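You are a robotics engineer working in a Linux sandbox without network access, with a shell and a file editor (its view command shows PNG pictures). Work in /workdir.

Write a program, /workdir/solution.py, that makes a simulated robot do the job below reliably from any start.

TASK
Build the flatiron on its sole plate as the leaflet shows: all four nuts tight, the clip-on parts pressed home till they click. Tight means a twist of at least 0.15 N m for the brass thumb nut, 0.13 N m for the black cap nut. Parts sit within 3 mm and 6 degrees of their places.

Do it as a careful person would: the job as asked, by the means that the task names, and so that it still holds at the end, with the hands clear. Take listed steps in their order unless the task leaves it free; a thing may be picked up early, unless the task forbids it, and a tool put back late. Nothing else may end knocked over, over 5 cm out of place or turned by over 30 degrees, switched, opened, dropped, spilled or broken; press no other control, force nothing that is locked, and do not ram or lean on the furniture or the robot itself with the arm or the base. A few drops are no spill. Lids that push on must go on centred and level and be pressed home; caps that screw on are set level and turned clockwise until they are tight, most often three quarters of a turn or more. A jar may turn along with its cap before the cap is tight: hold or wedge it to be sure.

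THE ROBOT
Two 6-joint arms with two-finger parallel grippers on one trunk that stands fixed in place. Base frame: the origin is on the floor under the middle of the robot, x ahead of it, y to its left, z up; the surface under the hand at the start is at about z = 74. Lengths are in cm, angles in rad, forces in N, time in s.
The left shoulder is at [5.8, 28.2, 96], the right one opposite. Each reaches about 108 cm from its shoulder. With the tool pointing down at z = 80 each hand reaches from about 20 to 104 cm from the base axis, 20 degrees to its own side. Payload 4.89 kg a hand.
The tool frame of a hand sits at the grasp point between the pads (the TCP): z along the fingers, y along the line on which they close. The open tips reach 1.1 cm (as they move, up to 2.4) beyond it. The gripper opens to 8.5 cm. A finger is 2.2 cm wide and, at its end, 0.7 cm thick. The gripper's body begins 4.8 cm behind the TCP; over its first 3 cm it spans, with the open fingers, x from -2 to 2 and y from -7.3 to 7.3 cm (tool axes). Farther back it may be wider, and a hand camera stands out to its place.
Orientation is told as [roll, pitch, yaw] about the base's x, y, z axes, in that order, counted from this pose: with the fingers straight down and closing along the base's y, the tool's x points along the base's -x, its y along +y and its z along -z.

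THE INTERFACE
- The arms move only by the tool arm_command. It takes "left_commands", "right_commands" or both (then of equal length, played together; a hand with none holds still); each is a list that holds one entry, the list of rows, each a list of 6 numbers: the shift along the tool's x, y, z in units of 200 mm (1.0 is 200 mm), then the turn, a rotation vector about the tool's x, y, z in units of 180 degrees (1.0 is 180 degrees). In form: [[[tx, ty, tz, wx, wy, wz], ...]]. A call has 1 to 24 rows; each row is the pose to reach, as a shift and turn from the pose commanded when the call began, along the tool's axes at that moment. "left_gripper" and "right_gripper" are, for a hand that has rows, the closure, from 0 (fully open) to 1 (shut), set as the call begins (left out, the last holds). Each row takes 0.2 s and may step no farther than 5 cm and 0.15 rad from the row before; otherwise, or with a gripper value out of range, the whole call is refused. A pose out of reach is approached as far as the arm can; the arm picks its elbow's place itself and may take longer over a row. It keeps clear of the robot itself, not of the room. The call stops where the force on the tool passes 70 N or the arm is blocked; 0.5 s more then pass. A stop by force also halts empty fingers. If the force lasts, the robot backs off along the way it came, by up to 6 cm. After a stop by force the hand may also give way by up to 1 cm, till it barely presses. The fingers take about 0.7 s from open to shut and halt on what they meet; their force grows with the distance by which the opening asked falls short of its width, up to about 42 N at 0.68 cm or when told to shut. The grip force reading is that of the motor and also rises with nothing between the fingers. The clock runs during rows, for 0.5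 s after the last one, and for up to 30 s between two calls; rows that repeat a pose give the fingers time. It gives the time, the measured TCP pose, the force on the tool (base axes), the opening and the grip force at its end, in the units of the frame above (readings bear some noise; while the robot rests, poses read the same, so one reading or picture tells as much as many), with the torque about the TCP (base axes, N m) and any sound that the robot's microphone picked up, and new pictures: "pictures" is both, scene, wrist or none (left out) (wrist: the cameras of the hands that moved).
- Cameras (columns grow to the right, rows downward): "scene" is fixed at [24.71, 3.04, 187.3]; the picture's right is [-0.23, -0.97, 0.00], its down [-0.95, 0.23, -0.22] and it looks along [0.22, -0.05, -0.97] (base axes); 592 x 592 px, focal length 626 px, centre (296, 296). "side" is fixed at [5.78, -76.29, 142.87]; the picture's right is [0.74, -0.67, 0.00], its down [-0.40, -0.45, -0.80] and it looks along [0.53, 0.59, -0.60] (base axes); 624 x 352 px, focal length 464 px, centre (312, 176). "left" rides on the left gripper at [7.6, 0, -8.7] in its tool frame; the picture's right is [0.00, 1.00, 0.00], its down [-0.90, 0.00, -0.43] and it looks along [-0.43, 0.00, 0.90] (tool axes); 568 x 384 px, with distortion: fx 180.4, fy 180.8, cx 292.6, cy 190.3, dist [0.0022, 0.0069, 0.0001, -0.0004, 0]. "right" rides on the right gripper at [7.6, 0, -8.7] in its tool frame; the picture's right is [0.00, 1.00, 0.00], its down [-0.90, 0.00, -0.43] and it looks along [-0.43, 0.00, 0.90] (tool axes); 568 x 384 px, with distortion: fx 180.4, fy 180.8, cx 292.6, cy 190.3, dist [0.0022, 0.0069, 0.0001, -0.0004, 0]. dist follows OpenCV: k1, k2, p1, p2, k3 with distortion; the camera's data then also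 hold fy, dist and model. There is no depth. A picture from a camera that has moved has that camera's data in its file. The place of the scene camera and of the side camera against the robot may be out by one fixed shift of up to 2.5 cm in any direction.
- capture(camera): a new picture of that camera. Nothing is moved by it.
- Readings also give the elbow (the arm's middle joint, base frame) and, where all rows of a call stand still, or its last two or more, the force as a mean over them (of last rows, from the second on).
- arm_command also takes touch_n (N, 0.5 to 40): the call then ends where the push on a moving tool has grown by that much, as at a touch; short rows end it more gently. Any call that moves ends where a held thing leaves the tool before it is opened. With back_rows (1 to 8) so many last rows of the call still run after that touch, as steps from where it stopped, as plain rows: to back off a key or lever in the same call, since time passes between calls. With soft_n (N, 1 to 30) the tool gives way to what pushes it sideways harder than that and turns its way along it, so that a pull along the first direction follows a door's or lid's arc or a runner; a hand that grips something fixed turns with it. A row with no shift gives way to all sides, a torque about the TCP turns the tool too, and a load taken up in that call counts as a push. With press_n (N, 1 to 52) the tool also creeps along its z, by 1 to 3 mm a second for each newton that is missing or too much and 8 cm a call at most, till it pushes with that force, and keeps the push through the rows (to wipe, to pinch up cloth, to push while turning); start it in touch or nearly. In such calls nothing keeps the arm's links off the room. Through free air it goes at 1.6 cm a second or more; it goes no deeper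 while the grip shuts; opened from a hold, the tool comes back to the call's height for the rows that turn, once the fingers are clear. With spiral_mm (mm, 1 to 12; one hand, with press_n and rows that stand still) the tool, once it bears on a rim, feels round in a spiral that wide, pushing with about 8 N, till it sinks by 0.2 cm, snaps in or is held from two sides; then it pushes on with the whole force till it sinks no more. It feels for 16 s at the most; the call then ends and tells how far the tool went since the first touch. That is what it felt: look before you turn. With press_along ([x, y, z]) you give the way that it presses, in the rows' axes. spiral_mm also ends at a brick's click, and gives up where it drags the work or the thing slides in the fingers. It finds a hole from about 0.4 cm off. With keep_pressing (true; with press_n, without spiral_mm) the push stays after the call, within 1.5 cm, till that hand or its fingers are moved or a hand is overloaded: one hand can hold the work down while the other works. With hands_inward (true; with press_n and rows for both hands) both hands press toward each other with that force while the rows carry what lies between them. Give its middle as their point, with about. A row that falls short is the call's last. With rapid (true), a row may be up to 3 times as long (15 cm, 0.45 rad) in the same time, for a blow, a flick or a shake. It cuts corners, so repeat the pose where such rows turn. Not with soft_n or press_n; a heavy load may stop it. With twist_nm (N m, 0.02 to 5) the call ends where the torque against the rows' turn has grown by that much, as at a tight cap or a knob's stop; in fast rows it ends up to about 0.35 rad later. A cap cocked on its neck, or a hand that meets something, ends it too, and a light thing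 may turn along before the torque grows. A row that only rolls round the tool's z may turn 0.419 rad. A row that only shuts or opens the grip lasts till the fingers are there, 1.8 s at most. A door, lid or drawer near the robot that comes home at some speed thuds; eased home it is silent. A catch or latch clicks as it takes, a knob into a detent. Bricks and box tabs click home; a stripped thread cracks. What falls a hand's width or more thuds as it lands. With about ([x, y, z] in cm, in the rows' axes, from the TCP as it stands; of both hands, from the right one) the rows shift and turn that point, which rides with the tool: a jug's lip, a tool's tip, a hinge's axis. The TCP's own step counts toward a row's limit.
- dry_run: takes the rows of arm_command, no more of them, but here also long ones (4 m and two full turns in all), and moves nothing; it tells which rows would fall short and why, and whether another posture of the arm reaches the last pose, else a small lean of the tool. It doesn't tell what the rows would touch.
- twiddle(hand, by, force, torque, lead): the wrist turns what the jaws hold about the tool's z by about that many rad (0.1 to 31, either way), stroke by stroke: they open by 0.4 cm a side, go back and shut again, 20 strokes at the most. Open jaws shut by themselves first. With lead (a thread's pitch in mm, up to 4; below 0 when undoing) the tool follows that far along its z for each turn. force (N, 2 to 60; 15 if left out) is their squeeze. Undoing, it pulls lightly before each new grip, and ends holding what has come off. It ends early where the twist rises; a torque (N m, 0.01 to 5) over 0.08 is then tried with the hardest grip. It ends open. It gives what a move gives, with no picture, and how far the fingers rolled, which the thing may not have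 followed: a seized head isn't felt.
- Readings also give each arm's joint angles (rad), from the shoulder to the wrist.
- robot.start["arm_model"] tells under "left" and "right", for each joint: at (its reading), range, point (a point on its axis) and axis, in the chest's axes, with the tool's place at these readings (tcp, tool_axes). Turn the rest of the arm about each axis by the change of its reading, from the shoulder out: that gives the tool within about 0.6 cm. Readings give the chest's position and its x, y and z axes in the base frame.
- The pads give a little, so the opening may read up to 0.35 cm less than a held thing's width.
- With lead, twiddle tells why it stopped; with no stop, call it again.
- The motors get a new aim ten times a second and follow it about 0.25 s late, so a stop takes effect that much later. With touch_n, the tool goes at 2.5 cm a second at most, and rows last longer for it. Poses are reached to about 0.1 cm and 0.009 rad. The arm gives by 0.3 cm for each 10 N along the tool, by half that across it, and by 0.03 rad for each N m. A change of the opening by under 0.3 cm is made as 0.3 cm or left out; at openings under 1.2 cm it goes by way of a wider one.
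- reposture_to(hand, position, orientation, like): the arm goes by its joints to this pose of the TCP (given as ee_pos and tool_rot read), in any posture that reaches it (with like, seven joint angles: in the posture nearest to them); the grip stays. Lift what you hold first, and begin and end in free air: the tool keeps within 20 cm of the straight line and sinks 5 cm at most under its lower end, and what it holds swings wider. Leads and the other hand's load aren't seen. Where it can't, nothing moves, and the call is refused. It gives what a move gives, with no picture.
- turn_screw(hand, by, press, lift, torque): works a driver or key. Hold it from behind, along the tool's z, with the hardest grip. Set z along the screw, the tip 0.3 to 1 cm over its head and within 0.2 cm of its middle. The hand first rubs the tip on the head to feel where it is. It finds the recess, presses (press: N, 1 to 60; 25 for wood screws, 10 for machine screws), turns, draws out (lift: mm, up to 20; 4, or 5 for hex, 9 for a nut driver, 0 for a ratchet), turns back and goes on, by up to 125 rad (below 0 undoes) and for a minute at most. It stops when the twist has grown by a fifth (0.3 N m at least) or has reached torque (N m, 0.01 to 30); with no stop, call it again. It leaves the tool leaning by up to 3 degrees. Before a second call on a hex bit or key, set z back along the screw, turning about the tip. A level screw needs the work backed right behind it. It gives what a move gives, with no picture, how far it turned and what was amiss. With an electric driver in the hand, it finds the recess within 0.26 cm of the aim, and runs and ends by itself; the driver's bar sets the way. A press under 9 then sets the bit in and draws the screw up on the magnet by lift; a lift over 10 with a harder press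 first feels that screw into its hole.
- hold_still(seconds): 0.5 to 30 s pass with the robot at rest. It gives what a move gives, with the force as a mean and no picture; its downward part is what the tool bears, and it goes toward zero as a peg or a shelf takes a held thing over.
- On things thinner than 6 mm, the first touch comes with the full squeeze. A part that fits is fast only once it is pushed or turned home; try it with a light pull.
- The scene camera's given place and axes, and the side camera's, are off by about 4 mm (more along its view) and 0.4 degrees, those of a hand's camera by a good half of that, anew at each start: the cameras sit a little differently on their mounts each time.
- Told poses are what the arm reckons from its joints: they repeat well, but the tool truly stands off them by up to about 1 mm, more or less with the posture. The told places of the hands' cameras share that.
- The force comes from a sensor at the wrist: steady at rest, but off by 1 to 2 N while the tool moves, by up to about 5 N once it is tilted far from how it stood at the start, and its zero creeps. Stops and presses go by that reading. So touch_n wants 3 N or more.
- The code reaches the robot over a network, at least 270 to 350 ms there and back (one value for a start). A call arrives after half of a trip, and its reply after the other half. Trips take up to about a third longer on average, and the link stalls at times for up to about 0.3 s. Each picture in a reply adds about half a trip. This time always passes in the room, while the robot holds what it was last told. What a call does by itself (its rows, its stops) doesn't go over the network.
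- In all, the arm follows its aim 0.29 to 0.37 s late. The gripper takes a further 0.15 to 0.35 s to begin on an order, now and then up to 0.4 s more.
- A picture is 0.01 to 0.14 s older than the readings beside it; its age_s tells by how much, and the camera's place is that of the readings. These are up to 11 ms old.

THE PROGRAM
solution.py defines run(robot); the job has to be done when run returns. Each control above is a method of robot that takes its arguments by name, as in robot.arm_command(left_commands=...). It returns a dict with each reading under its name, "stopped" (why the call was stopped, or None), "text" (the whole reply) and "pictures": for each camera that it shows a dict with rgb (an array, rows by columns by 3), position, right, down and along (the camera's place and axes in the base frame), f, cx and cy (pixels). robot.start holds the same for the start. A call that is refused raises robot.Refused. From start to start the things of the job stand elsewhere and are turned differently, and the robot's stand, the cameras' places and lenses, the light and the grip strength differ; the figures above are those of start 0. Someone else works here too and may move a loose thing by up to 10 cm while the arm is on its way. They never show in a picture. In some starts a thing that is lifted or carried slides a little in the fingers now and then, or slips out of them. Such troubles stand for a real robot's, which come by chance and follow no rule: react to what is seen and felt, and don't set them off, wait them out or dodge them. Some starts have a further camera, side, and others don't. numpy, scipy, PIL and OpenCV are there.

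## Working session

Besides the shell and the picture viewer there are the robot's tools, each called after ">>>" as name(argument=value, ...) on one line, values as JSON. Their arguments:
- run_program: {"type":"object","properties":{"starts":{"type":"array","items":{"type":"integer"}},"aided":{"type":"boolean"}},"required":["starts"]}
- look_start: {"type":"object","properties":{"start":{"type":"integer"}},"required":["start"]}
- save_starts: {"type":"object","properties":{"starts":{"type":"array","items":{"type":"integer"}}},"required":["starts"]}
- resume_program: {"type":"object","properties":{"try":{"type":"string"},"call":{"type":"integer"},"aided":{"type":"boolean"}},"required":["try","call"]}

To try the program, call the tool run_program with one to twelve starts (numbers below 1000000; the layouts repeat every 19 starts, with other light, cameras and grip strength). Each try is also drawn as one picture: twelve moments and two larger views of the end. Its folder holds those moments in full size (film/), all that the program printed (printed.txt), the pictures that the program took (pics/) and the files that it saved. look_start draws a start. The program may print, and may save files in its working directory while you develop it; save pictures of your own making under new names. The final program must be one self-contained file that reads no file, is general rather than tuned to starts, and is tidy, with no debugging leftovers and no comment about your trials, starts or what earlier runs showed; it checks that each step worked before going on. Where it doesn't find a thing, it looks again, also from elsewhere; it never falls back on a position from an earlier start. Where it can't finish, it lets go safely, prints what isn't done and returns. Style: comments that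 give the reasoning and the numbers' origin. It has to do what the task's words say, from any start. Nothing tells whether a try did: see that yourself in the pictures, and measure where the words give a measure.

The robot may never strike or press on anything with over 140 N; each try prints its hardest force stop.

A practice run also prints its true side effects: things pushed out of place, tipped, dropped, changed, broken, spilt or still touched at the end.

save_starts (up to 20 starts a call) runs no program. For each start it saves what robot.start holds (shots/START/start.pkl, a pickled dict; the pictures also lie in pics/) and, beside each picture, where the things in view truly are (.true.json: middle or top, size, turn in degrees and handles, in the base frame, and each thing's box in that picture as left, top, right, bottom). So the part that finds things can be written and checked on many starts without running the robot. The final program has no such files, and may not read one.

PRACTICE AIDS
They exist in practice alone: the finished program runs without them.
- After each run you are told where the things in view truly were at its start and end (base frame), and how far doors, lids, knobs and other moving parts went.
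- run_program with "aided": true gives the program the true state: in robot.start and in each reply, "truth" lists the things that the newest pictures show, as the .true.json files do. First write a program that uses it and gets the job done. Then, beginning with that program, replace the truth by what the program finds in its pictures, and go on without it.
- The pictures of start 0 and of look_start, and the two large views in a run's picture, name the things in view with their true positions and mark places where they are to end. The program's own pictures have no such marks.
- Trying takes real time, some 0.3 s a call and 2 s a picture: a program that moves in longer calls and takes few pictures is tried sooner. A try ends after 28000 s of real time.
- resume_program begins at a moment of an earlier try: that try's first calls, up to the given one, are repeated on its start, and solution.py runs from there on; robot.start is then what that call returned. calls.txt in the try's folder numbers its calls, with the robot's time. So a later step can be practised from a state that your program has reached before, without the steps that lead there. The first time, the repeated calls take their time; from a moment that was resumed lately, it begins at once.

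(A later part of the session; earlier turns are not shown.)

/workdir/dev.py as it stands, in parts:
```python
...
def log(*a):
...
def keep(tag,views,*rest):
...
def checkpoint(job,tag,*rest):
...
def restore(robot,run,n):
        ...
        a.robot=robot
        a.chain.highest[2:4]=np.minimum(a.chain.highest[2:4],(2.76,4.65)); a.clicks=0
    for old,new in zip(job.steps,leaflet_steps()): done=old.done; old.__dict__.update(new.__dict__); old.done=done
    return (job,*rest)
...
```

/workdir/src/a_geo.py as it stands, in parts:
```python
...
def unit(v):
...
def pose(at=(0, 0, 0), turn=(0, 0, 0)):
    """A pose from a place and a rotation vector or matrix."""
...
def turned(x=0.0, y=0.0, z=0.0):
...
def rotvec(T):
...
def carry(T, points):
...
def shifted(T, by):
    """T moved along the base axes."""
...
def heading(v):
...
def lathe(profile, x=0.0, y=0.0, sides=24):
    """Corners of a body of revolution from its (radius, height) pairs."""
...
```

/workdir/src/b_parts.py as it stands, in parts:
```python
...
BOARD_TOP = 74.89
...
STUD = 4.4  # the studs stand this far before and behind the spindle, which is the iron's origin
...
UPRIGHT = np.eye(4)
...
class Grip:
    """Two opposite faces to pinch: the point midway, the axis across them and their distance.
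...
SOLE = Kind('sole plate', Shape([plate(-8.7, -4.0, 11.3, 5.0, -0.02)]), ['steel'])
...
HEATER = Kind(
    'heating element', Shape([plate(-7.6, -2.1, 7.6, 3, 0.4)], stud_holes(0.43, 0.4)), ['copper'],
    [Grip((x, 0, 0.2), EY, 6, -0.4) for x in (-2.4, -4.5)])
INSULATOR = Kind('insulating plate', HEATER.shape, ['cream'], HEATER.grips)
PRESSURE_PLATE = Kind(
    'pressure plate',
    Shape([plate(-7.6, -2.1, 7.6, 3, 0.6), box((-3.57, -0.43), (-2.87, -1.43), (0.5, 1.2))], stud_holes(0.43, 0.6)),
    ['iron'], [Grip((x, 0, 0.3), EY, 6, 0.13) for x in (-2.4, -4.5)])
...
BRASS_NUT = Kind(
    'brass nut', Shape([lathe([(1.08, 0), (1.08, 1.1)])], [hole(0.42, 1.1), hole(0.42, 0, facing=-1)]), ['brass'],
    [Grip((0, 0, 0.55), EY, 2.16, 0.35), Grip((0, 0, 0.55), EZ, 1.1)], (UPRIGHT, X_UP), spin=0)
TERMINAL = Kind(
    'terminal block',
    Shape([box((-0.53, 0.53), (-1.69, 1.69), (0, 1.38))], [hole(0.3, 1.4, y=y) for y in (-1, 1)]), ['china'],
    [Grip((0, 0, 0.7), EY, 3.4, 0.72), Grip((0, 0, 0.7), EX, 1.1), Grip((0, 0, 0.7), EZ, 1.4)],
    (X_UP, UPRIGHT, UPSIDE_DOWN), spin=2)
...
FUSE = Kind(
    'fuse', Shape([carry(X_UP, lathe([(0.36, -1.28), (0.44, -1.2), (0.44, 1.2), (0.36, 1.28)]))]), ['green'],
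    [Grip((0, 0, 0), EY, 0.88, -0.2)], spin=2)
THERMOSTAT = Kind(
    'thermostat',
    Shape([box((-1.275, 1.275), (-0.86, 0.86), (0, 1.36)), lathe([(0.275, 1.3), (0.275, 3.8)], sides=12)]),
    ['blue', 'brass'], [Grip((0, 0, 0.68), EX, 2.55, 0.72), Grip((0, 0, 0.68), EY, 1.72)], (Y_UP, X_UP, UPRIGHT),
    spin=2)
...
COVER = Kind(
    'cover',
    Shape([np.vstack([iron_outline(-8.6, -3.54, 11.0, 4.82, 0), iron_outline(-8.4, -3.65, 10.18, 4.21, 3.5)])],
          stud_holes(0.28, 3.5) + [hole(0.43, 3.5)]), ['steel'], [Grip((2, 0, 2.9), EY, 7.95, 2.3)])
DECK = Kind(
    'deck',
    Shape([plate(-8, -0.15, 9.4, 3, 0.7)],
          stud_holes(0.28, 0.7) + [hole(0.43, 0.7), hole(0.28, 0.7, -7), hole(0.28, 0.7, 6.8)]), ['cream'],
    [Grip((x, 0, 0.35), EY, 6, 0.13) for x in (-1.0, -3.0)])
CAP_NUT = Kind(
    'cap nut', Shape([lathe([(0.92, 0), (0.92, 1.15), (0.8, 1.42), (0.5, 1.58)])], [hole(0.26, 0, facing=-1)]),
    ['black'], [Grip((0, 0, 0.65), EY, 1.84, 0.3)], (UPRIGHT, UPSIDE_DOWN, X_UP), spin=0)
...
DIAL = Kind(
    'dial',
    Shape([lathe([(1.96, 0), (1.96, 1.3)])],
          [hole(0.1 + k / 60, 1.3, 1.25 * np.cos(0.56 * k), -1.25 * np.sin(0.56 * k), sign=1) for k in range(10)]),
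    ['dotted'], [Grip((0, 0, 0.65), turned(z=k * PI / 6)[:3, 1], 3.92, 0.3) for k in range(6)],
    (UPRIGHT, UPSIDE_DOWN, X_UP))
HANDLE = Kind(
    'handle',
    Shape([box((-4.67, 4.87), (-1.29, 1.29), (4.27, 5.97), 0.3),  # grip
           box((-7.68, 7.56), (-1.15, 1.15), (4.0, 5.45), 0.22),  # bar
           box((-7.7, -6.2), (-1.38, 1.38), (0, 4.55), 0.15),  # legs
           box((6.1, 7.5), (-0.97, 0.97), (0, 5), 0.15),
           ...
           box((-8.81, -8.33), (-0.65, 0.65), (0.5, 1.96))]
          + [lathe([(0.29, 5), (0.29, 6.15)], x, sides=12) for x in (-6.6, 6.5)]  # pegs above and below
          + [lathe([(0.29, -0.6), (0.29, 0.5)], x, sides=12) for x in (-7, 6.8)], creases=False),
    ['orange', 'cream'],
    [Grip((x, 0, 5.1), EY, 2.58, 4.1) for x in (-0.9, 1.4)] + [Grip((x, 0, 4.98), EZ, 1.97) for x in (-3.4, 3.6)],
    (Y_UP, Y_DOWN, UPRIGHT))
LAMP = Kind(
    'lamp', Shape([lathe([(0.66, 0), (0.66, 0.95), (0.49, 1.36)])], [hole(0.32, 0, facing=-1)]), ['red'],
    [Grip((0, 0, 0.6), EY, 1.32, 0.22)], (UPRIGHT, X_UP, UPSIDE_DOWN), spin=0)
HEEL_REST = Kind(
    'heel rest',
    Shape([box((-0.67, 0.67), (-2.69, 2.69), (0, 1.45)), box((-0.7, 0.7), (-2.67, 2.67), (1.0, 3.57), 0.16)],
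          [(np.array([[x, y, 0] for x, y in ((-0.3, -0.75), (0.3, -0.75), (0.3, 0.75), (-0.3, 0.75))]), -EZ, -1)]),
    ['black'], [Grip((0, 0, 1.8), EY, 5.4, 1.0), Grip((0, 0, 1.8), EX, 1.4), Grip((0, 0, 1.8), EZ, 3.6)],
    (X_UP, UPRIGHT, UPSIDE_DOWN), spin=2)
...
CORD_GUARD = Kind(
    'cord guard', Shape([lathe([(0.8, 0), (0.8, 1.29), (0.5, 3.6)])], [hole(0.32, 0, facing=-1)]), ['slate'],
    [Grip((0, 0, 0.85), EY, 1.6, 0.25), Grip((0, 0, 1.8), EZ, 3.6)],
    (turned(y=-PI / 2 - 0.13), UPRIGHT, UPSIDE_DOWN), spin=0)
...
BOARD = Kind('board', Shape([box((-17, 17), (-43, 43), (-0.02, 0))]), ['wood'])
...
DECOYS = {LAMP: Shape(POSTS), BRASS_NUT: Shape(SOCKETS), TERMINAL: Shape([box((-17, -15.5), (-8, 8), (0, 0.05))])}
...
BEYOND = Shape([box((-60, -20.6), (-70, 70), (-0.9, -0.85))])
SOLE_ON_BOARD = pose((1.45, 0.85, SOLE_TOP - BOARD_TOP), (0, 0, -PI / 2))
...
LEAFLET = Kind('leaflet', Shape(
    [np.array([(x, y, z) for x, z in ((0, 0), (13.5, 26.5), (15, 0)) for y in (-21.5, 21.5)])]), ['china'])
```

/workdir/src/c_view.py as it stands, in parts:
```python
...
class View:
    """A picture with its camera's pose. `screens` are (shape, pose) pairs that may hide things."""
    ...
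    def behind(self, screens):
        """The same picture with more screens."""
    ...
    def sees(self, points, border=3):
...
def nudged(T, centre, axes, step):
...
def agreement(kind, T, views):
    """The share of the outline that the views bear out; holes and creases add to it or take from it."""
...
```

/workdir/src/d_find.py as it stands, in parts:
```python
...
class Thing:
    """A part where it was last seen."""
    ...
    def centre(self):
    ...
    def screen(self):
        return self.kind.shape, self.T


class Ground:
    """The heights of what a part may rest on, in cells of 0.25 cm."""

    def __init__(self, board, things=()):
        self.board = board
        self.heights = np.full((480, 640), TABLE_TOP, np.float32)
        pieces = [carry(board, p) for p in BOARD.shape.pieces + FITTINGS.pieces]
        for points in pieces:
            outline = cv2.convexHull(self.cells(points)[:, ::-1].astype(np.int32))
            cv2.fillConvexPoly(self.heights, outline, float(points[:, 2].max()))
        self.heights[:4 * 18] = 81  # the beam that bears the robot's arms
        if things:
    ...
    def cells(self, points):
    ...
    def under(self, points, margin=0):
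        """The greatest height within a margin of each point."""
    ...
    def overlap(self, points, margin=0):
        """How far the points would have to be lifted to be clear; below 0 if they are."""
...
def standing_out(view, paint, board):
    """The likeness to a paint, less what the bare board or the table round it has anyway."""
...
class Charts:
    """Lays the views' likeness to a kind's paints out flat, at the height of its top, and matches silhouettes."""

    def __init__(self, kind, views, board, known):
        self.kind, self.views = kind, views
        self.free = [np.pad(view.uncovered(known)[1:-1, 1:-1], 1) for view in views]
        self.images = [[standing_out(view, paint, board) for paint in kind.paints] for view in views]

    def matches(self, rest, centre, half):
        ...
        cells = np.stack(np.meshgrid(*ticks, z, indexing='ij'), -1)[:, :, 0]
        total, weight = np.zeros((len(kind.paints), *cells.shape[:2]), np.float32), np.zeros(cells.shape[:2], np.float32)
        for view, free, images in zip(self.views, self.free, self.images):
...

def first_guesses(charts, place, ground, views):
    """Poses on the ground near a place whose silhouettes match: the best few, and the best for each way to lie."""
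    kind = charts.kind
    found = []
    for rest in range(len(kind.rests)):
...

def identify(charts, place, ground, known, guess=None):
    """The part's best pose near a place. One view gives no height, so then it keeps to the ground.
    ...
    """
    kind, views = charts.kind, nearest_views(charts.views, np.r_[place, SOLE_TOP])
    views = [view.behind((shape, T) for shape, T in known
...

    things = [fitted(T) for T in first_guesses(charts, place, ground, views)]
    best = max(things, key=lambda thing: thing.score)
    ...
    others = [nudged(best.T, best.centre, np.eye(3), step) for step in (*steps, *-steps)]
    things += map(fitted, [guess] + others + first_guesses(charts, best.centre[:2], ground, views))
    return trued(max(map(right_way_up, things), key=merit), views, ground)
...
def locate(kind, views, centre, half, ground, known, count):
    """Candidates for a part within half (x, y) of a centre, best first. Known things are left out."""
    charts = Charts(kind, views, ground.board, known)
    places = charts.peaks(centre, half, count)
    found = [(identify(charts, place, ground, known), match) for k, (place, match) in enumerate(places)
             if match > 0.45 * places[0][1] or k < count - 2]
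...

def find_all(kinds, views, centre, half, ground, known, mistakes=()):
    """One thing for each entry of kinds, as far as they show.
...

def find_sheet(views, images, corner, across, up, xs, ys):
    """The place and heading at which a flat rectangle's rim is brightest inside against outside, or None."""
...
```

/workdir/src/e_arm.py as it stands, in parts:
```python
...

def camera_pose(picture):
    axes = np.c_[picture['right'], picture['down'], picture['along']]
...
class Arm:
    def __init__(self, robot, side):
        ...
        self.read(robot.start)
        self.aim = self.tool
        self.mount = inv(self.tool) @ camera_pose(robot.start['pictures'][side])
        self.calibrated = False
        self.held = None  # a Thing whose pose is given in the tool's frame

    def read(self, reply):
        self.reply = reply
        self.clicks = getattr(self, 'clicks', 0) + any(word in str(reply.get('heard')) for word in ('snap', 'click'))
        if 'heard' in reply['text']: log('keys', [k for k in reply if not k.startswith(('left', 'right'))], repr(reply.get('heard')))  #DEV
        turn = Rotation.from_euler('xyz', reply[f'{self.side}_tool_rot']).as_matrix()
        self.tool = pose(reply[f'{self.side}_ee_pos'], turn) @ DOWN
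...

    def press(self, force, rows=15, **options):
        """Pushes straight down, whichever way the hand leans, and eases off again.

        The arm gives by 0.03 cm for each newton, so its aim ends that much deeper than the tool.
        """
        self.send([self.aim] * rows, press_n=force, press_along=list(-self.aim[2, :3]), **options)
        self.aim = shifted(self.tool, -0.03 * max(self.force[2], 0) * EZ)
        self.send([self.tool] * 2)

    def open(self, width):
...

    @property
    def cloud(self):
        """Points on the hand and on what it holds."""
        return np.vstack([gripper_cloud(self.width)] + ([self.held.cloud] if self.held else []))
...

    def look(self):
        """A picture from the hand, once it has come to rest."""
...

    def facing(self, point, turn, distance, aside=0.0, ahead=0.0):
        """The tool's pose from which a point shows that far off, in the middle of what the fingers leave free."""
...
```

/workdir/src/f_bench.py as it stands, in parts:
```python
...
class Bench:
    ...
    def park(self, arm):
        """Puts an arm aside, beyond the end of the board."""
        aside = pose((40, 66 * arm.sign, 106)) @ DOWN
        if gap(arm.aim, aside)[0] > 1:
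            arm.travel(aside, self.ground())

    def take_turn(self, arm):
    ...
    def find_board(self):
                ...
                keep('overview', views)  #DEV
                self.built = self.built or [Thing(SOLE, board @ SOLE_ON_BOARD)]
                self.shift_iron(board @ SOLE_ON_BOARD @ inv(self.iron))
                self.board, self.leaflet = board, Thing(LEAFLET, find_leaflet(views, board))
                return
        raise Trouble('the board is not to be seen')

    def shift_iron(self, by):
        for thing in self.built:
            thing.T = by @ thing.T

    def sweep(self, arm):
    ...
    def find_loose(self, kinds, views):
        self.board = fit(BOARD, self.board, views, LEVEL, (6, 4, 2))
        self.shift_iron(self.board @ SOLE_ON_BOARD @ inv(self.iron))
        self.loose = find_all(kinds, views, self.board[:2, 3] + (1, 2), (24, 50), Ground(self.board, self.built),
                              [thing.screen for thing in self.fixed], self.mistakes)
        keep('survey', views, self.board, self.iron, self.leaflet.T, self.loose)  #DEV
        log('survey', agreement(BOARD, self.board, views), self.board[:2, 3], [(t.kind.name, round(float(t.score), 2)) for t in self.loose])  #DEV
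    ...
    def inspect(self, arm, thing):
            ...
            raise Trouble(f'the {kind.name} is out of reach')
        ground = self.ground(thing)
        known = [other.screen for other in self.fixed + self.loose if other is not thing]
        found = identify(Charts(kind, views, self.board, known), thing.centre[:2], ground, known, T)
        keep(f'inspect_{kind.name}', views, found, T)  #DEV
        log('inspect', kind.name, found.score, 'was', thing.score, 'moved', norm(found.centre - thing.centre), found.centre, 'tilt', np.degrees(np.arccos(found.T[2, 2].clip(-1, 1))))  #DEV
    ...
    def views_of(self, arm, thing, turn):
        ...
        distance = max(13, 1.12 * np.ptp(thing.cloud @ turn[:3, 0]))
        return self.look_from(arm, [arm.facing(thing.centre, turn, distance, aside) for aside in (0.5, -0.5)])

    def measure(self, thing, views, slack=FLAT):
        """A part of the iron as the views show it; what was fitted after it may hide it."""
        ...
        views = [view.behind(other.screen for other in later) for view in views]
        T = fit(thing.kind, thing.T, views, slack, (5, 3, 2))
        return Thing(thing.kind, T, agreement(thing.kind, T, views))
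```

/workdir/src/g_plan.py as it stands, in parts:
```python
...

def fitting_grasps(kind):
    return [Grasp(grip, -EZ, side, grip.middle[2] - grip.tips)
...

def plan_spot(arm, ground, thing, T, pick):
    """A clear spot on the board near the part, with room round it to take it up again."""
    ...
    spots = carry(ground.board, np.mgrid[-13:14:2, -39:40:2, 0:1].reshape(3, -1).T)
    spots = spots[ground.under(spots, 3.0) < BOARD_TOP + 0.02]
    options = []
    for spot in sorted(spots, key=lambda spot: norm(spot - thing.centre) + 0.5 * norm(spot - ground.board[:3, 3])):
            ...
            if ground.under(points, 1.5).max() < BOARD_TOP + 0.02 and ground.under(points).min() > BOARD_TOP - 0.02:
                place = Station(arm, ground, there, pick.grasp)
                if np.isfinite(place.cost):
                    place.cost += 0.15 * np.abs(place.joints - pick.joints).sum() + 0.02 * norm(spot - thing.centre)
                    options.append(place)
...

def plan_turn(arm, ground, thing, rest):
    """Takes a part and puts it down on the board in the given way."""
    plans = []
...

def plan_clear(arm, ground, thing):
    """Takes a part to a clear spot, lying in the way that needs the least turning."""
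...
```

```bash
cd /workdir; cp -r src src_018; rm src/h_task.py
cat > src/h_hands.py <<'E'


# ----------------------------------------------------------------------------
# Taking parts, turning them over and putting them down
# ----------------------------------------------------------------------------

def pick(bench, thing, plan):
    arm, station, kind, grasp = plan.arm, plan.pick, thing.kind, plan.pick.grasp
    bench.take_turn(arm)
    arm.open(station.opening)
    arm.travel(station.tool @ pose(-3.5 * EZ), bench.ground())
    # The part may have been moved while the arm was on its way.
    view = arm.look()
    seen = fit(kind, thing.T, [view], LEVEL, (4, 2))
    score = agreement(kind, seen, [view])
    keep(f'hover_{kind.name}', [view], Thing(kind, seen, score), thing.T)  #DEV
    log('hover', kind.name, score, (seen - thing.T)[:3, 3])  #DEV
    if score < 0.3 * thing.score or gap(seen, thing.T)[0] > 0.4:
        raise Trouble(f'the {kind.name} has moved')
    if arm.touch(station.tool):
        raise Trouble(f'the fingers met something beside the {kind.name}')
    if not arm.close_on(grasp.width):
        raise Trouble(f'the fingers missed the {kind.name}')
    # The pads centre the part and line it up; only along them does it keep the place that was seen.
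    miss = carry(inv(arm.tool) @ station.T, grasp.grip.middle) - carry(inv(grasp.T), grasp.grip.middle)
    arm.held = Thing(kind, shifted(inv(grasp.T), miss * (1, 0, 1)), thing.score)
    bench.loose.remove(thing)
    arm.lift(4)


def check_held(arm):
    """Parts may slide in the fingers, downward and about the line of the grip; the picture tells how far."""
    held, view = arm.held, arm.look(past_load=False)
    kind, T, axes = held.kind, arm.tool @ held.T, arm.tool[:3, :3]
    pads = carry(arm.tool, (0, 0, tip(arm.width) - 0.5))
    slack = (0.02, 0.15, 0.02, 0.3, 0.03, 0.3) if kind.large else (0.01, 0.03, 0.01, 0.04, 0.02, 0.3)
    options = []
    for pitch, drop in itertools.product((0, 0.1, -0.1, 0.2, -0.2, 0.35, -0.35), (0, 0.3)):
        start = shifted(nudged(T, pads, axes, np.array([0, pitch, 0, 0, 0, 0])), -drop * EZ)
        seen = fit(kind, start, [view], slack, (4, 3, 2), axes)
        distance, angle = gap(T, seen)
        score = agreement(kind, seen, [view])
        options.append((score - 0.1 * distance - (0.1 if kind.large else 0.5) * angle, score, seen))
    _, score, seen = max(options, key=lambda option: option[0])
    keep(f'held_{kind.name}', [view], Thing(kind, seen, score), T)  #DEV
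    log('held', kind.name, agreement(kind, T, [view]), score, 'shift', carry(inv(arm.tool) @ seen, carry(inv(T), pads)) - carry(inv(arm.tool), pads), 'turn', rotvec(inv(arm.tool) @ seen @ inv(held.T)))  #DEV
    if score < 0.15:
        raise Trouble(f'the {kind.name} sits askew in the fingers')
    held.T = inv(arm.tool) @ seen


def put_down(bench, arm, station):
    held = arm.held
    goal = station.T @ inv(held.T)
    if arm.chain.solve(shifted(goal, 2 * EZ), 0.06) is None:
        goal = station.tool
    arm.travel(shifted(goal, 2 * EZ), bench.ground())
    arm.touch(shifted(goal, -0.05 * EZ), 0.15)
    bench.loose.append(Thing(held.kind, goal @ held.T, held.score))
    arm.let_go(station.opening)


def relocate(bench, thing, plan):
    pick(bench, thing, plan)
    check_held(plan.arm)
    put_down(bench, plan.arm, plan.place)


def set_aside(bench, thing):
    """Moves a part that is in another one's way; tells whether there was a way to."""
    for arm in bench.arms_for(thing.centre):
        bench.inspect(arm, thing)
        plan = plan_clear(arm, bench.ground(thing), thing, bench.loose)
        if plan:
            relocate(bench, thing, plan)
            return True
    return False


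def hand_over(bench, thing, given, taken):
    giver, taker, meeting = given.arm, taken.arm, given.place.T
    pick(bench, thing, given)
    ground = bench.ground()
    check_held(giver)
    giver.travel(meeting @ inv(giver.held.T), ground)
    check_held(giver)
    giver.settle(meeting @ inv(giver.held.T))
    taker.open(taken.pick.opening + 1)
    taker.travel(taken.pick.tool @ pose(-10 * EZ), ground)
    taker.move(taken.pick.tool @ pose(-4 * EZ))
    # The two arms' own reckonings differ by a few mm, so the second hand goes by what it sees.
    view = taker.look().behind([(fingers(round(giver.width, 1)), giver.tool)])
    seen = fit(thing.kind, giver.tool @ giver.held.T, [view], (0.02,) * 3 + (0.2,) * 3, (5, 3, 2))
    keep('meeting', [view], Thing(thing.kind, seen, agreement(thing.kind, seen, [view])), meeting)  #DEV
    log('meeting', agreement(thing.kind, seen, [view]), (seen - meeting)[:3, 3], rotvec(inv(meeting) @ seen))  #DEV
    if agreement(thing.kind, seen, [view]) < 0.2:
        raise Trouble(f'the {thing.kind.name} is not where the hands were to meet')
    if taker.touch(seen @ taken.pick.grasp.T) or not taker.close_on(taken.pick.grasp.width):
        raise Trouble(f'the second hand missed the {thing.kind.name}')
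    giver.held, taker.held = None, Thing(thing.kind, inv(taken.pick.grasp.T), thing.score)
    giver.open(given.pick.opening + 0.6)
    giver.move(giver.aim @ pose(-12 * EZ), 2.0)
    bench.park(giver)


def tidy_up(bench):
    """Gets both hands clear and empty. What a hand holds is put down on the board, wherever that is now."""
    for arm in sorted(bench.arms, key=lambda arm: arm.held is not None):
        arm.rest()
        if arm.held:
            arm.lift(5)
        elif not arm.parked:
            arm.open(arm.width + 0.6)
            arm.move(arm.aim @ pose(-4 * EZ), 1.0)
            bench.park(arm)
    for arm in bench.arms:
        if arm.held:
            bench.find_board()
            bench.take_turn(arm)
            station = plan_unload(arm, bench.ground())
            if station is None:
                raise Trouble(f'there is no room to put the {arm.held.kind.name} down')
            put_down(bench, arm, station)
            bench.park(arm)
E
cat > src/i_task.py <<'E'


# ----------------------------------------------------------------------------
# The leaflet's steps
# ----------------------------------------------------------------------------

class Step:
    """A part and its seat on the iron.

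    parent:  the part that shows best where the seat is, and is therefore measured first
    engaged: the part has found its way in once it is no higher than this above its seat
    clips:   whether it has to be pressed home
    twist:   the torque at which a nut counts as tight
    """

    def __init__(self, kind, seat, parent, engaged, clips=False, twist=0.0):
        self.kind, self.seat, self.parent, self.engaged = kind, pose(seat), parent, engaged
        self.clips, self.twist = clips, twist
        self.done = False
        self.brought = False  # whether the part has been over its seat, so that it may have stayed there


def leaflet_steps():
    """The seats' heights are the sums of the parts' thicknesses. A clip begins to bear 0.3 to 0.4 cm above its
    seat and a nut meets its thread at 0.5 cm, whereas a part that has missed stands at 0.6 cm or more."""
    return [
        Step(HEATER, (0, 0, 0), SOLE, 0.7),
        Step(INSULATOR, (0, 0, 0.4), SOLE, 0.7),
        Step(PRESSURE_PLATE, (0, 0, 0.8), SOLE, 0.4),
        Step(BRASS_NUT, (STUD, 0, 1.4), SOLE, 0.7, twist=0.15),
        Step(BRASS_NUT, (-STUD, 0, 1.4), SOLE, 0.7, twist=0.15),
        Step(TERMINAL, (-6.6, 0, 1.4), SOLE, 0.35, clips=True),
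        Step(FUSE, (-2.0, -2.15, 1.84), SOLE, 0.6, clips=True),
        Step(THERMOSTAT, (0, 0, 1.4), SOLE, 0.35, clips=True),
        Step(COVER, (0, 0, 0), SOLE, 0.3),
        Step(DECK, (0, 0, 3.5), COVER, 0.3),
        Step(CAP_NUT, (STUD, 0, 4.2), DECK, 0.7, twist=0.13),
        Step(CAP_NUT, (-STUD, 0, 4.2), DECK, 0.7, twist=0.13),
        Step(DIAL, (0, 0, 4.2), DECK, 0.55, clips=True),
        Step(HANDLE, (0, 0, 4.2), DECK, 0.45, clips=True),
        Step(LAMP, (6.52, 0, 9.67), HANDLE, 0.55, clips=True),
        Step(HEEL_REST, (-8.57, 0, 4.95), HANDLE, 0.7, clips=True),
        Step(CORD_GUARD, (-6.63, 0, 9.67), HANDLE, 0.55, clips=True),
    ]


class Job:
    ATTEMPTS = 6

    def __init__(self, robot):
        self.bench = Bench(robot)
        self.steps = leaflet_steps()

    def parent(self, step):
        return next(thing for thing in self.bench.built if thing.kind is step.parent)

    def seat(self, step):
        parent_seat = next((other.seat for other in self.steps if other.kind is step.parent), np.eye(4))
        return self.parent(step).T @ inv(parent_seat) @ step.seat

    def fetch(self, step):
        """Brings the step's part into a hand in a way that it can be fitted; gives that hand's plan."""
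        for _ in range(6):
            things = [thing for thing in self.bench.loose if thing.kind is step.kind]
            if not things:
                raise Trouble(f'the {step.kind.name} is not to be seen')
            plan = self.take(step, max(things, key=lambda thing: thing.score + 0.3 * thing.T[2, 2]))
            if plan:
                return plan
        raise Trouble(f'the {step.kind.name} does not stay upright')

    def take(self, step, thing):
        """Takes the part if it can be fitted as it lies. Else frees it or turns it over, and gives None."""
        bench, seat = self.bench, self.seat(step)
        for arm in bench.arms_for(thing.centre):
            bench.inspect(arm, thing)
            if any(set_aside(bench, other) for other in bench.loose if other.lies_on(thing)):
                return None
            ground = bench.ground(thing)
            plan = plan_fit(arm, ground, thing, seat)
            if plan:
                pick(bench, thing, plan)
                return plan
            if thing.kind is HANDLE:
                plans = plan_hand_over(arm, bench.other(arm), ground, thing, seat)
                if plans:
                    hand_over(bench, thing, *plans)
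                    return plans[1]
            else:
                plan = plan_turn(arm, ground, thing, UPRIGHT)
            plan = plan or plan_clear(arm, ground, thing)
            if plan:
                relocate(bench, thing, plan)
                return None
        neighbours = sorted((other for other in bench.loose if other is not thing), key=thing.distance)
        if any(set_aside(bench, other) for other in neighbours if thing.distance(other) < 5):
            return None
        raise Trouble(f'there is no way to take the {step.kind.name}')

    def line_up(self, step, plan):
        """Holds the part just above its seat, which is measured with the hand turned as it will work there."""
        bench, arm, parent = self.bench, plan.arm, self.parent(step)
        check_held(arm)
        views = bench.views_of(arm, parent, pose(turn=plan.place.tool[:3, :3]))
        seen = bench.measure(parent, views)
        keep(f'parent_{parent.kind.name}', views, seen, parent.T)  #DEV
        log('parent', parent.kind.name, seen.score, seen.T[:3, 3], (seen.T - parent.T)[:3, 3], heading(seen.T[:, 0]))  #DEV
        if seen.score < 0.3:
            raise Trouble(f'the {parent.kind.name} is not where it was')
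        parent.T = seen.T
        seat = min((self.seat(step) @ twin for twin in step.kind.twins), key=lambda T: gap(T, plan.place.T)[1])
        ground = bench.ground()
        lift = max(ground.overlap(carry(seat, step.kind.shape.cloud), 0.25), 0.6) + 0.8
        step.brought = True
        arm.travel(shifted(seat @ inv(arm.held.T), (lift + 0.5) * EZ), ground)
        check_held(arm)
        arm.settle(shifted(seat @ inv(arm.held.T), lift * EZ))
        return seat

    def lower(self, step, arm, seat):
        """Lowers the part until it touches, and feels round for the hole if it stands on a rim."""
        def height():
            return (arm.tool @ arm.held.T - seat)[2, 3]

        arm.touch(shifted(arm.aim, (-0.15 - height()) * EZ), 0.15)
        log('lowered', (arm.tool @ arm.held.T - seat)[:3, 3])  #DEV
        for width in (3, 3, 5):
            if height() > step.engaged:
                arm.press(12, spiral_mm=width)
                if step.kind.large:
                    check_held(arm)
                log('spiralled', (arm.tool @ arm.held.T - seat)[:3, 3], arm.force)  #DEV
        if height() > step.engaged:
            raise Trouble(f'the {step.kind.name} does not go in')

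    def insert(self, step, plan):
        """Gets the part into its seat. While the hand still has it, a miss needs only a new look at the iron."""
        for attempts_left in (2, 1, 0):
            try:
                seat = self.line_up(step, plan)
                checkpoint(self, 'lined', plan, seat)  #DEV
                self.lower(step, plan.arm, seat)
                return seat
            except Trouble as trouble:
                if not (attempts_left and plan.arm.held):
                    raise
                print(f'{trouble}; lining up again')
                log('TROUBLE in hand', trouble)  #DEV
                plan.arm.rest()
                plan.arm.lift(6)
                self.bench.find_board()
                self.bench.take_turn(plan.arm)

    @staticmethod
    def press_home(arm):
        """Clips take 5 to 45 N; 52 N is the most that the robot presses with."""
        for force in (22, 52, 52):
            if not arm.clicked:
                arm.press(force)
                log('pressed', force, arm.tool[:3, 3], arm.clicked)  #DEV

    def push_home(self, step, arm, seat):
        """Presses on the part's top with the shut fingers, for a part that sinks deeper than they can follow."""
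        top = carry(seat, step.kind.shape.corners)[:, 2].max()
        tool = shifted(levelled_hand(arm.aim), (*seat[:2, 3], top + tip(0)))
        arm.open(0)
        arm.move(shifted(tool, 1.5 * EZ), 1.0)
        arm.touch(shifted(tool, -0.3 * EZ), 0.15)
        log('top', arm.tool[:3, 3] - tool[:3, 3])  #DEV
        self.press_home(arm)
        arm.lift(4)

    @staticmethod
    def tighten(step, arm, seat):
        """Lets the nut level itself on its thread, then turns it down: some six turns at a pitch of 0.8 mm.

        The finger tips stay 0.7 cm above the seat, clear of the pockets. Half as much torque again
        as is needed covers the sensor's error, and it has to be met twice running.
        """
        tool = shifted(levelled_hand(arm.aim), (*(arm.tool @ arm.held.T)[:2, 3], seat[2, 3] + 0.7 + tip(arm.width)))
        arm.held = None
        arm.open(arm.width + 0.8)
        stops = 0
        for _ in range(9):
            arm.settle(tool)
            arm.call('twiddle', hand=arm.side, by=12.0, lead=0.8, torque=1.5 * step.twist)
            stops = stops + 1 if 'torque asked' in (arm.reply['stopped'] or '') else 0
            if stops == 2:
                return True
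        return False

    def is_seated(self, step, arm, seat):
        """Looks at the seat. A part that shows there, but not seated, counts as loose again."""
        bench, kind = self.bench, step.kind
        views = bench.views_of(arm, Thing(kind, seat), levelled_hand(arm.aim))
        for height in (0, 0.6, 1.3, 2.1, 3, 4, 5):
            T = fit(kind, shifted(seat, height * EZ), views, FREE, (5, 3, 2))
            seen = Thing(kind, T, agreement(kind, T, views))
            best = seen if height == 0 or seen.score > best.score + 0.1 else best
        off = carry(inv(seat), best.centre) - kind.shape.middle
        # The fuse's roll and the turn of a round part mean nothing; a small part's tilt is seen to 0.05 rad.
        axis = 0 if kind is FUSE else 2
        tilt = norm(np.cross(best.T[:3, axis], seat[:3, axis]))
        keep(f'placed_{kind.name}', views, best, seat)  #DEV
        log('PLACED', kind.name, best.score, off, tilt, rotvec(inv(seat) @ best.T))  #DEV
        if best.score > 0.3 and norm(off[:2]) < 0.5 and off[2] < 0.22 and tilt < (0.05 if kind.large else 0.15):
            return True
        if best.score > 0.3:
            bench.loose.append(best)
        return False

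    def complete(self, step, seat):
        self.bench.built.append(Thing(step.kind, seat))
        step.done = True
        checkpoint(self, 'placed')  #DEV

    def do(self, step):
        plan = self.fetch(step)
        arm = plan.arm
        arm.clicked = False
        seat = self.insert(step, plan)
        if step.clips and step.kind is not FUSE:
            self.press_home(arm)
        tight = not step.twist or self.tighten(step, arm, seat)
        arm.let_go(plan.place.opening)
        if step.clips and not arm.clicked:
            self.push_home(step, arm, seat)
        if step.clips and arm.clicked:
            self.is_seated(step, arm, seat)  #DEV
            self.bench.loose = [t for t in self.bench.loose if norm(t.centre - seat[:3, 3]) > 4]  #DEV
        elif not (self.is_seated(step, arm, seat) and tight):
            raise Trouble(f'the {step.kind.name} is not home')
        self.complete(step, seat)

    def start_over(self, step):
        """Finds out afresh where everything is."""
        bench = self.bench
        tidy_up(bench)
        bench.survey([other.kind for other in self.steps if not other.done])
        if step.brought and not step.done:
            step.brought = False
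            arm = bench.right
            bench.take_turn(arm)
            if self.is_seated(step, arm, self.seat(step)) and not step.twist:
                arm.clicked = False
                if step.clips:
                    self.push_home(step, arm, self.seat(step))
                self.complete(step, self.seat(step))

    def run(self):
        for step in self.steps:
            for attempt in range(self.ATTEMPTS):
                try:
                    if attempt or not self.bench.surveys:
                        self.start_over(step)
                        checkpoint(self, 'surveyed')  #DEV
                    if not step.done:
                        self.do(step)
                    break
                except Trouble as trouble:
                    print(f'{trouble}; starting over with the {step.kind.name}')
                    log('TROUBLE', trouble)  #DEV
            if not step.done:
                break
        self.finish()

    def finish(self):
        for _ in range(3):
            try:
                tidy_up(self.bench)
                break
            except Trouble as trouble:
                print(trouble)
        undone = [step.kind.name for step in self.steps if not step.done]
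        print('not fitted: ' + ', '.join(undone) if undone else 'the flatiron is built')
E
python - <<'E'
from sub import sub
# --- parts
sub('b_parts.py',"""    [Grip((x, 0, 0.2), EY, 6, -0.4) for x in (-2.4, -4.5)])""","""    [Grip((x, 0, 0.2), EY, 6, tips) for tips in (-0.4, 0.1) for x in (-2.4, -4.5)])""")
sub('b_parts.py',"1.3, 1.25 * np.cos(0.56 * k), -1.25 * np.sin(0.56 * k)","1.37, 1.24 * np.cos(0.56 * k), -1.24 * np.sin(0.56 * k)")
sub('b_parts.py',"box((-4.67, 4.87), (-1.29, 1.29), (4.27, 5.97), 0.3),","box((-4.68, 4.89), (-1.34, 1.34), (4.18, 5.98), 0.39),")
sub('b_parts.py',"box((-7.68, 7.56), (-1.15, 1.15), (4.0, 5.45), 0.22),","box((-7.68, 7.55), (-1.17, 1.17), (4.0, 5.45), 0.24),")
sub('b_parts.py',"[lathe([(0.29, 5), (0.29, 6.15)], x, sides=12) for x in (-6.6, 6.5)]","[lathe([(0.28, 5), (0.28, 6.18)], x, sides=12) for x in (-6.63, 6.52)]")
sub('b_parts.py',"Grip((x, 0, 5.1), EY, 2.58, 4.1)","Grip((x, 0, 5.1), EY, 2.75, 4.1)")
sub('b_parts.py',"lathe([(0.66, 0), (0.66, 0.95), (0.49, 1.36)])","lathe([(0.66, 0), (0.66, 1.0), (0.55, 1.26), (0.25, 1.4)])")
# --- find
sub('d_find.py','''        return self.kind.shape, self.T

''','''        return self.kind.shape, self.T

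    def distance(self, other):
        return self.kind.shape.distance(carry(inv(self.T), other.cloud)).min()

    def lies_on(self, other):
        """Whether this part would be lifted along with the other one."""
        if other is self or self.distance(other) > 0.6:
            return False
        cloud = carry(inv(self.T), other.cloud)
        inside = [self.kind.shape.distance(cloud + z * self.T[2, :3]) < -0.1 for z in (0, 0.6, 1.2, 1.8)]
        return np.any(inside, axis=0).sum() > 2 * inside[0].sum() + 3

''')
sub('d_find.py','''    def __init__(self, kind, views, board, known):
        self.kind, self.views = kind, views
''','''    def __init__(self, kind, views, ground, known):
        self.kind, self.views, self.ground = kind, views, ground
''')
sub('d_find.py',"standing_out(view, paint, board) for paint","standing_out(view, paint, ground.board) for paint")
sub('d_find.py','''        total, weight = np.zeros''','''        raised = self.ground.under(cells) - BOARD_TOP
        cells[..., 2] += raised * (raised > 1)  # a part may have fallen on the iron
        total, weight = np.zeros''')
sub('d_find.py',"Charts(kind, views, ground.board, known)","Charts(kind, views, ground, known)")
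sub('d_find.py',"def first_guesses(charts, place, ground, views):","def first_guesses(charts, place, views):")
sub('d_find.py',"    kind = charts.kind\n    found = []","    kind, ground = charts.kind, charts.ground\n    found = []")
sub('d_find.py',"def identify(charts, place, ground, known, guess=None):","def identify(charts, place, known, guess=None):")
sub('d_find.py',"    kind, views = charts.kind, nearest_views(","    kind, ground, views = charts.kind, charts.ground, nearest_views(")
sub('d_find.py',"first_guesses(charts, place, ground, views)]","first_guesses(charts, place, views)]")
sub('d_find.py',"first_guesses(charts, best.centre[:2], ground, views)","first_guesses(charts, best.centre[:2], views)")
sub('d_find.py',"identify(charts, place, ground, known), match)","identify(charts, place, known), match)")
s=open('src/d_find.py').read()
a=s.index('def find_all('); b=s.index('def find_sheet(')
s=s[:a]+'''def find_all(kinds, views, ground, fixed, mistakes):
    """One thing for each entry of kinds, as far as they show on the board or on the table round it.

    Large parts go first, and clear cases before doubtful ones; what is found no longer counts for
    the rest, so that no nut is found in the dial and no terminal block in the handle. Decoys, places
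    where a part was sought in vain, and the iron's top are left out until all else has failed.
    """
    things = []
    for large, least in itertools.product((True, False), (0.6, 0.35, 0.25)):
        for kind in dict.fromkeys(kinds):
            wanted = kinds.count(kind) - sum(thing.kind is kind for thing in things)
            if kind.large != large or not wanted:
                continue
            if least > 0.3:
                known = [thing.screen for thing in things + fixed + [m for m in mistakes if m.kind is kind]]
                known += [(shape, ground.board) for shape in (BEYOND, DECOYS.get(kind)) if shape]
            else:
                known = [thing.screen for thing in things + fixed if large or not thing.kind.large]
            found = locate(kind, views, ground.board[:2, 3] + (1, 2), (24, 50), ground, known, wanted + 3)
            things += [thing for thing in found[:wanted] if thing.score > least]
    return things


'''+s[b:]
open('src/d_find.py','w').write(s)
# --- arm
sub('e_arm.py','''        self.held = None  # a Thing whose pose is given in the tool's frame
''','''        self.held = None  # a Thing whose pose is given in the tool's frame
        self.held_width = 0.0
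        self.clicked = False
        self.parking = pose((40, 66 * self.sign, 106)) @ DOWN  # beyond the end of the board
''')
sub('e_arm.py','''        self.clicks = getattr(self, 'clicks', 0) + any(word in str(reply.get('heard')) for word in ('snap', 'click'))
        if 'heard' in reply['text']: log('keys', [k for k in reply if not k.startswith(('left', 'right'))], repr(reply.get('heard')))  #DEV
''','')
sub('e_arm.py','''        self.aim = self.tool

    def rows(''','''        self.aim = self.tool
        self.clicked |= any(sound in (self.reply.get('heard') or '') for sound in ('snap', 'click'))
        if self.held and self.width < self.held_width - 0.7:
            name, self.held = self.held.kind.name, None
            raise Trouble(f'the {name} slipped out of the fingers')

    def rows(''')
sub('e_arm.py','''        The arm gives by 0.03 cm for each newton, so its aim ends that much deeper than the tool.
        """
        self.send([self.aim] * rows, press_n=force, press_along=list(-self.aim[2, :3]), **options)
        self.aim = shifted(self.tool, -0.03 * max(self.force[2], 0) * EZ)
        self.send([self.tool] * 2)
''','''        Stretched out over the board, the arm gives by 0.04 cm for each newton upward and by half that
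        sideways, so its aim ends that far from the tool.
        """
        self.send([self.aim] * 15, press_n=force, press_along=list(-self.aim[2, :3]), **options)
        if not self.reply['stopped']:
            self.aim = shifted(self.tool, -self.force * (0.02, 0.02, 0.042))
            self.send([self.tool] * 2)
''')
sub('e_arm.py',"def press(self, force, rows=15, **options):","def press(self, force, **options):")
sub('e_arm.py','''    @property
    def cloud(self):
        """Points on the hand''','''    def close_on(self, width):
        """Shuts the fingers with their full force; tells whether they met something of that width."""
        self.open(max(width - 1.2, 0))
        self.held_width = self.width
        return abs(self.width - width) < 0.45

    def lift(self, height):
        """Straight up, gently at first."""
        self.follow([shifted(self.aim, z * EZ) for z in (0.2, 0.5, *range(1, height + 1), height)])

    def let_go(self, opening):
        self.held = None
        self.open(opening)
        self.lift(5)
        self.rest()

    def rest(self, **options):
        """Waits till the hand stands still. If it is farther from its aim than by play, contact has shifted that."""
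        self.send([self.aim], **options)
        if (np.array(gap(self.tool, self.aim)) > (0.15, 0.012)).any():
            log('resync', (self.tool - self.aim)[:3, 3], gap(self.tool, self.aim)[1])  #DEV
            self.aim = self.tool

    @property
    def parked(self):
        return gap(self.aim, self.parking)[0] < 1

    @property
    def cloud(self):
        """Points on the hand''')
s=open('src/e_arm.py').read()
a=s.index('    def look(self)'); b=s.index('    def facing(')
s=s[:a]+'''    def look(self, past_load=True):
        """A picture from the hand, once it has come to rest."""
        self.rest(pictures='wrist')
        screens = [(fingers(round(self.width, 1)), self.tool)]
        if self.held and past_load:
            screens.append((self.held.kind.shape, self.tool @ self.held.T))
        view = View(self.reply['pictures'][self.side], self.tool @ self.mount, screens)
        view.tool = self.tool
        return view

'''+s[b:]
s=s.replace('''def camera_pose(''','''def levelled_hand(T):
    """The turn of the tool with its fingers straight down that is nearest to T."""
    return turned(z=heading(T[:, 1]) - PI / 2) @ DOWN


def camera_pose(''')
open('src/e_arm.py','w').write(s)
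# --- bench
sub('f_bench.py','''        """Puts an arm aside, beyond the end of the board."""
        aside = pose((40, 66 * arm.sign, 106)) @ DOWN
        if gap(arm.aim, aside)[0] > 1:
            arm.travel(aside, self.ground())
''','''        if not arm.parked and self.board is not None:
            arm.travel(arm.parking, self.ground())
''')
sub('f_bench.py','''                self.built = self.built or [Thing(SOLE, board @ SOLE_ON_BOARD)]
                self.shift_iron(board @ SOLE_ON_BOARD @ inv(self.iron))
                self.board, self.leaflet = board, Thing(LEAFLET, find_leaflet(views, board))
''','''                self.built = self.built or [Thing(SOLE, board @ SOLE_ON_BOARD)]
                self.place_board(board)
                self.leaflet = Thing(LEAFLET, find_leaflet(views, board))
''')
sub('f_bench.py','''    def shift_iron(self, by):
        for thing in self.built:
            thing.T = by @ thing.T
''','''    def place_board(self, board):
        """If someone has moved the board, what is on it has gone along."""
        by = board @ SOLE_ON_BOARD @ inv(self.iron)
        for thing in self.built + self.loose * bool(gap(by @ self.iron, self.iron)[0] > 0.7):
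            thing.T = by @ thing.T
        self.board = board
''')
sub('f_bench.py','''        self.board = fit(BOARD, self.board, views, LEVEL, (6, 4, 2))
        self.shift_iron(self.board @ SOLE_ON_BOARD @ inv(self.iron))
        self.loose = find_all(kinds, views, self.board[:2, 3] + (1, 2), (24, 50), Ground(self.board, self.built),
                              [thing.screen for thing in self.fixed], self.mistakes)
''','''        self.place_board(fit(BOARD, self.board, views, LEVEL, (6, 4, 2)))
        self.loose = find_all(kinds, views, Ground(self.board, self.built), self.fixed, self.mistakes)
''')
sub('f_bench.py','''        ground = self.ground(thing)
        known = [other.screen for other in self.fixed + self.loose if other is not thing]
        found = identify(Charts(kind, views, self.board, known), thing.centre[:2], ground, known, T)
''','''        loose = [other.screen for other in self.loose if other is not thing]
        charts = Charts(kind, views, self.ground(thing), loose)
        found = identify(charts, thing.centre[:2], loose + [other.screen for other in self.built], T)
''')
sub('f_bench.py','''        return self.look_from(arm, [arm.facing(thing.centre, turn, distance, aside) for aside in (0.5, -0.5)])
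''','''        top = np.r_[thing.centre[:2], thing.cloud[:, 2].max() - 1]
        views = self.look_from(arm, [arm.facing(top, turn, distance, aside) for aside in (0.5, -0.5)])
        if len(views) < 2:
            raise Trouble('the iron is out of reach')
        return views
''')
sub('f_bench.py','''    def measure(self, thing, views, slack=FLAT):''','''    def measure(self, thing, views):''')
sub('f_bench.py',"fit(thing.kind, thing.T, views, slack, (5, 3, 2))","fit(thing.kind, thing.T, views, FLAT, (5, 3, 2))")
# --- plan
s=open('src/g_plan.py').read()
s+='''

def plan_hand_over(giver, taker, ground, thing, seat):
    """The handle lies on its side and is too long to be turned between the fingers. So one hand takes it by one
    end of its grip and leans it halfway over, and the other takes it from its top. Gives both hands' plans."""
    side = np.sign(thing.T[2, 1])
    top, flank = unit(np.array([0, -giver.sign, 1.0])), side * unit(np.array([0, giver.sign, 1.0]))
    grasps = [(Grasp(grip, -side * EY, way, depth), depth)
              for grip, way, depth in itertools.product(HANDLE.grips[2:], (1, -1), (0.9, 0.5))]
    for ahead, height in itertools.product((-3, 3), (92, 98)):
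        meeting = pose((ground.board[0, 3] + ahead, 0, height), np.c_[np.cross(flank, top), flank, top]) @ pose(-5 * EZ)
        given = cheapest(Plan(giver, plan_pick(giver, ground, thing, grasp), Station(giver, ground, meeting, grasp),
                              -2 * depth) for grasp, depth in grasps)
        taken = given and cheapest(
            Plan(taker, Station(taker, ground, meeting, grasp, (0, 10)), plan_seat(taker, ground, HANDLE, seat, grasp))
            for grasp in fitting_grasps(HANDLE) if norm(grasp.grip.middle - given.pick.grasp.grip.middle) > 4.2)
        if taken:
            return given, taken
    return None


def plan_unload(arm, ground):
    """A spot for what the hand holds, in the way to lie that leans the hand least."""
    kind, grasp = arm.held.kind, Hold(arm)
    lying = max((rest @ twin for rest in kind.rests for twin in kind.twins), key=lambda T: -(T @ grasp.T)[2, 2])
    lowest = min(carry(lying, kind.shape.corners)[:, 2].min(),
                 carry(lying @ grasp.T, gripper_cloud(grasp.width))[:, 2].min() - 0.12)
    return plan_spot(arm, ground, Thing(kind, arm.tool @ arm.held.T), shifted(lying, -lowest * EZ), grasp, arm.chain.home)
'''
s=s.replace('''def fitting_grasps(''','''class Hold:
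    """The grasp that a hand has on what it holds."""

    def __init__(self, arm):
        self.width, self.T = round(arm.width, 1), inv(arm.held.T)


def fitting_grasps(''')
s=s.replace("def plan_spot(arm, ground, thing, T, pick):","def plan_spot(arm, ground, thing, T, grasp, joints):")
s=s.replace("Station(arm, ground, there, pick.grasp)","Station(arm, ground, there, grasp)").replace("place.joints - pick.joints","place.joints - joints").replace("plan_spot(arm, ground, thing, T, pick)","plan_spot(arm, ground, thing, T, pick.grasp, pick.joints)")
s=s.replace('''    spots = spots[ground.under(spots, 3.0) < BOARD_TOP + 0.02]
''','''    spots = spots[(ground.under(spots, 3.0) < BOARD_TOP + 0.02) & (norm(spots - thing.centre, axis=1) > away)]
''')
s=s.replace("def plan_spot(arm, ground, thing, T, grasp, joints):","def plan_spot(arm, ground, thing, T, grasp, joints, away=0.0):")
s=s.replace("def plan_turn(arm, ground, thing, rest):","def plan_turn(arm, ground, thing, rest, away=0.0):").replace("pick.grasp, pick.joints)","pick.grasp, pick.joints, away)")
s=s.replace("def plan_clear(arm, ground, thing):","def plan_clear(arm, ground, thing, away=0.0):").replace("plan_turn(arm, ground, thing, rest)\n","plan_turn(arm, ground, thing, rest, away)\n")
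open('src/g_plan.py','w').write(s)
sub('h_hands.py',"plan_clear(arm, bench.ground(thing), thing, bench.loose)","plan_clear(arm, bench.ground(thing), thing, away=10)")
sub('./dev.py',"a.clicks=0","a.clicked=False; a.parking=pose((40,66*a.sign,106))@DOWN; a.held_width=a.width")
sub('./dev.py',"done=old.done; old.__dict__.update(new.__dict__); old.done=done","keepers={k:v for k,v in old.__dict__.items() if k in('done','brought')}; old.__dict__.update(new.__dict__); old.__dict__.update(keepers)")
E
cat > solution.py <<'E'
import sys; sys.path.insert(0,'/workdir')
from dev import *
@guarded
def run(robot):
    j,=restore(robot,'018_start20',649)
    j.run()
E
python - <<'E'
from sub import sub
sub('i_task.py',"        for step in self.steps:\n            for attempt","        for step in (step for step in self.steps if not step.done):\n            for attempt")
E
python -c "import dev"
```

```text
(no output)
```

>>> resume_program(try="018_start20", call=649, aided=true)

```text
start 20: the program ran to its end; ended at 2226 s after 170 calls; force stops 0; side effects: none; picture: runs/019_start20/film.png
truly, at the start (base frame, cm): heating element middle [45.0, 26.3, 76.0], turned -90.0 degrees; insulating plate middle [55.5, 26.3, 76.0], turned -90.0 degrees; pressure plate middle [57.3, 15.3, 75.5], turned 54.0 degrees; steel cover middle [69.8, -27.4, 76.6], turned 92.0 degrees; handle deck middle [53.8, -32.4, 76.1], turned -90.0 degrees; brass thumb nut middle [48.3, -0.3, 75.4], turned 177.0 degrees; brass thumb nut middle [41.5, -4.0, 75.4], turned -115.0 degrees; thermal fuse middle [45.5, -0.5, 76.1], turned -90.0 degrees; terminal block middle [41.0, 10.9, 75.4], turned 161.0 degrees; thermostat middle [46.8, -16.3, 75.8], turned 177.0 degrees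; black cap nut middle [70.0, 18.2, 75.7], turned 108.0 degrees; black cap nut middle [65.4, -10.4, 75.7], turned 93.0 degrees; heat dial middle [47.6, -7.0, 75.5], turned -16.0 degrees; iron handle middle [38.4, -34.4, 76.3], turned 87.0 degrees; heel rest middle [71.5, -11.1, 75.6], turned 169.0 degrees; cord guard middle [53.1, -16.8, 75.6], turned -77.0 degrees
truly, at the end (base frame, cm): heating element middle [57.6, -2.7, 75.8], turned -90.0 degrees; insulating plate middle [57.6, -2.6, 76.2], turned -91.0 degrees; pressure plate middle [57.5, -2.6, 77.0], turned -91.0 degrees; steel cover middle [57.6, -3.9, 77.3], turned -90.0 degrees; handle deck middle [57.7, -3.4, 79.4], turned -91.0 degrees; brass thumb nut middle [57.5, -7.1, 77.5], turned 144.0 degrees; brass thumb nut middle [57.6, 1.7, 77.5], turned -145.0 degrees; thermal fuse middle [55.4, -0.7, 77.4], turned -91.0 degrees; terminal block middle [57.6, 4.0, 77.7], turned -91.0 degrees; thermostat middle [57.5, -2.6, 78.9], turned -91.0 degrees; black cap nut middle [57.5, -7.1, 80.6], turned 95.0 degrees; black cap nut middle [57.6, 1.7, 80.6], turned 72.0 degrees; heat dial middle [57.5, -2.6, 80.6], turned -90.0 degrees; iron handle middle [57.7, -1.8, 82.6], turned -91.0 degrees; heel rest middle [57.7, 5.9, 82.4], turned -90.0 degrees; cord guard middle [57.7, 3.9, 87.1], turned 167.0 degrees
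the flatiron is built
```

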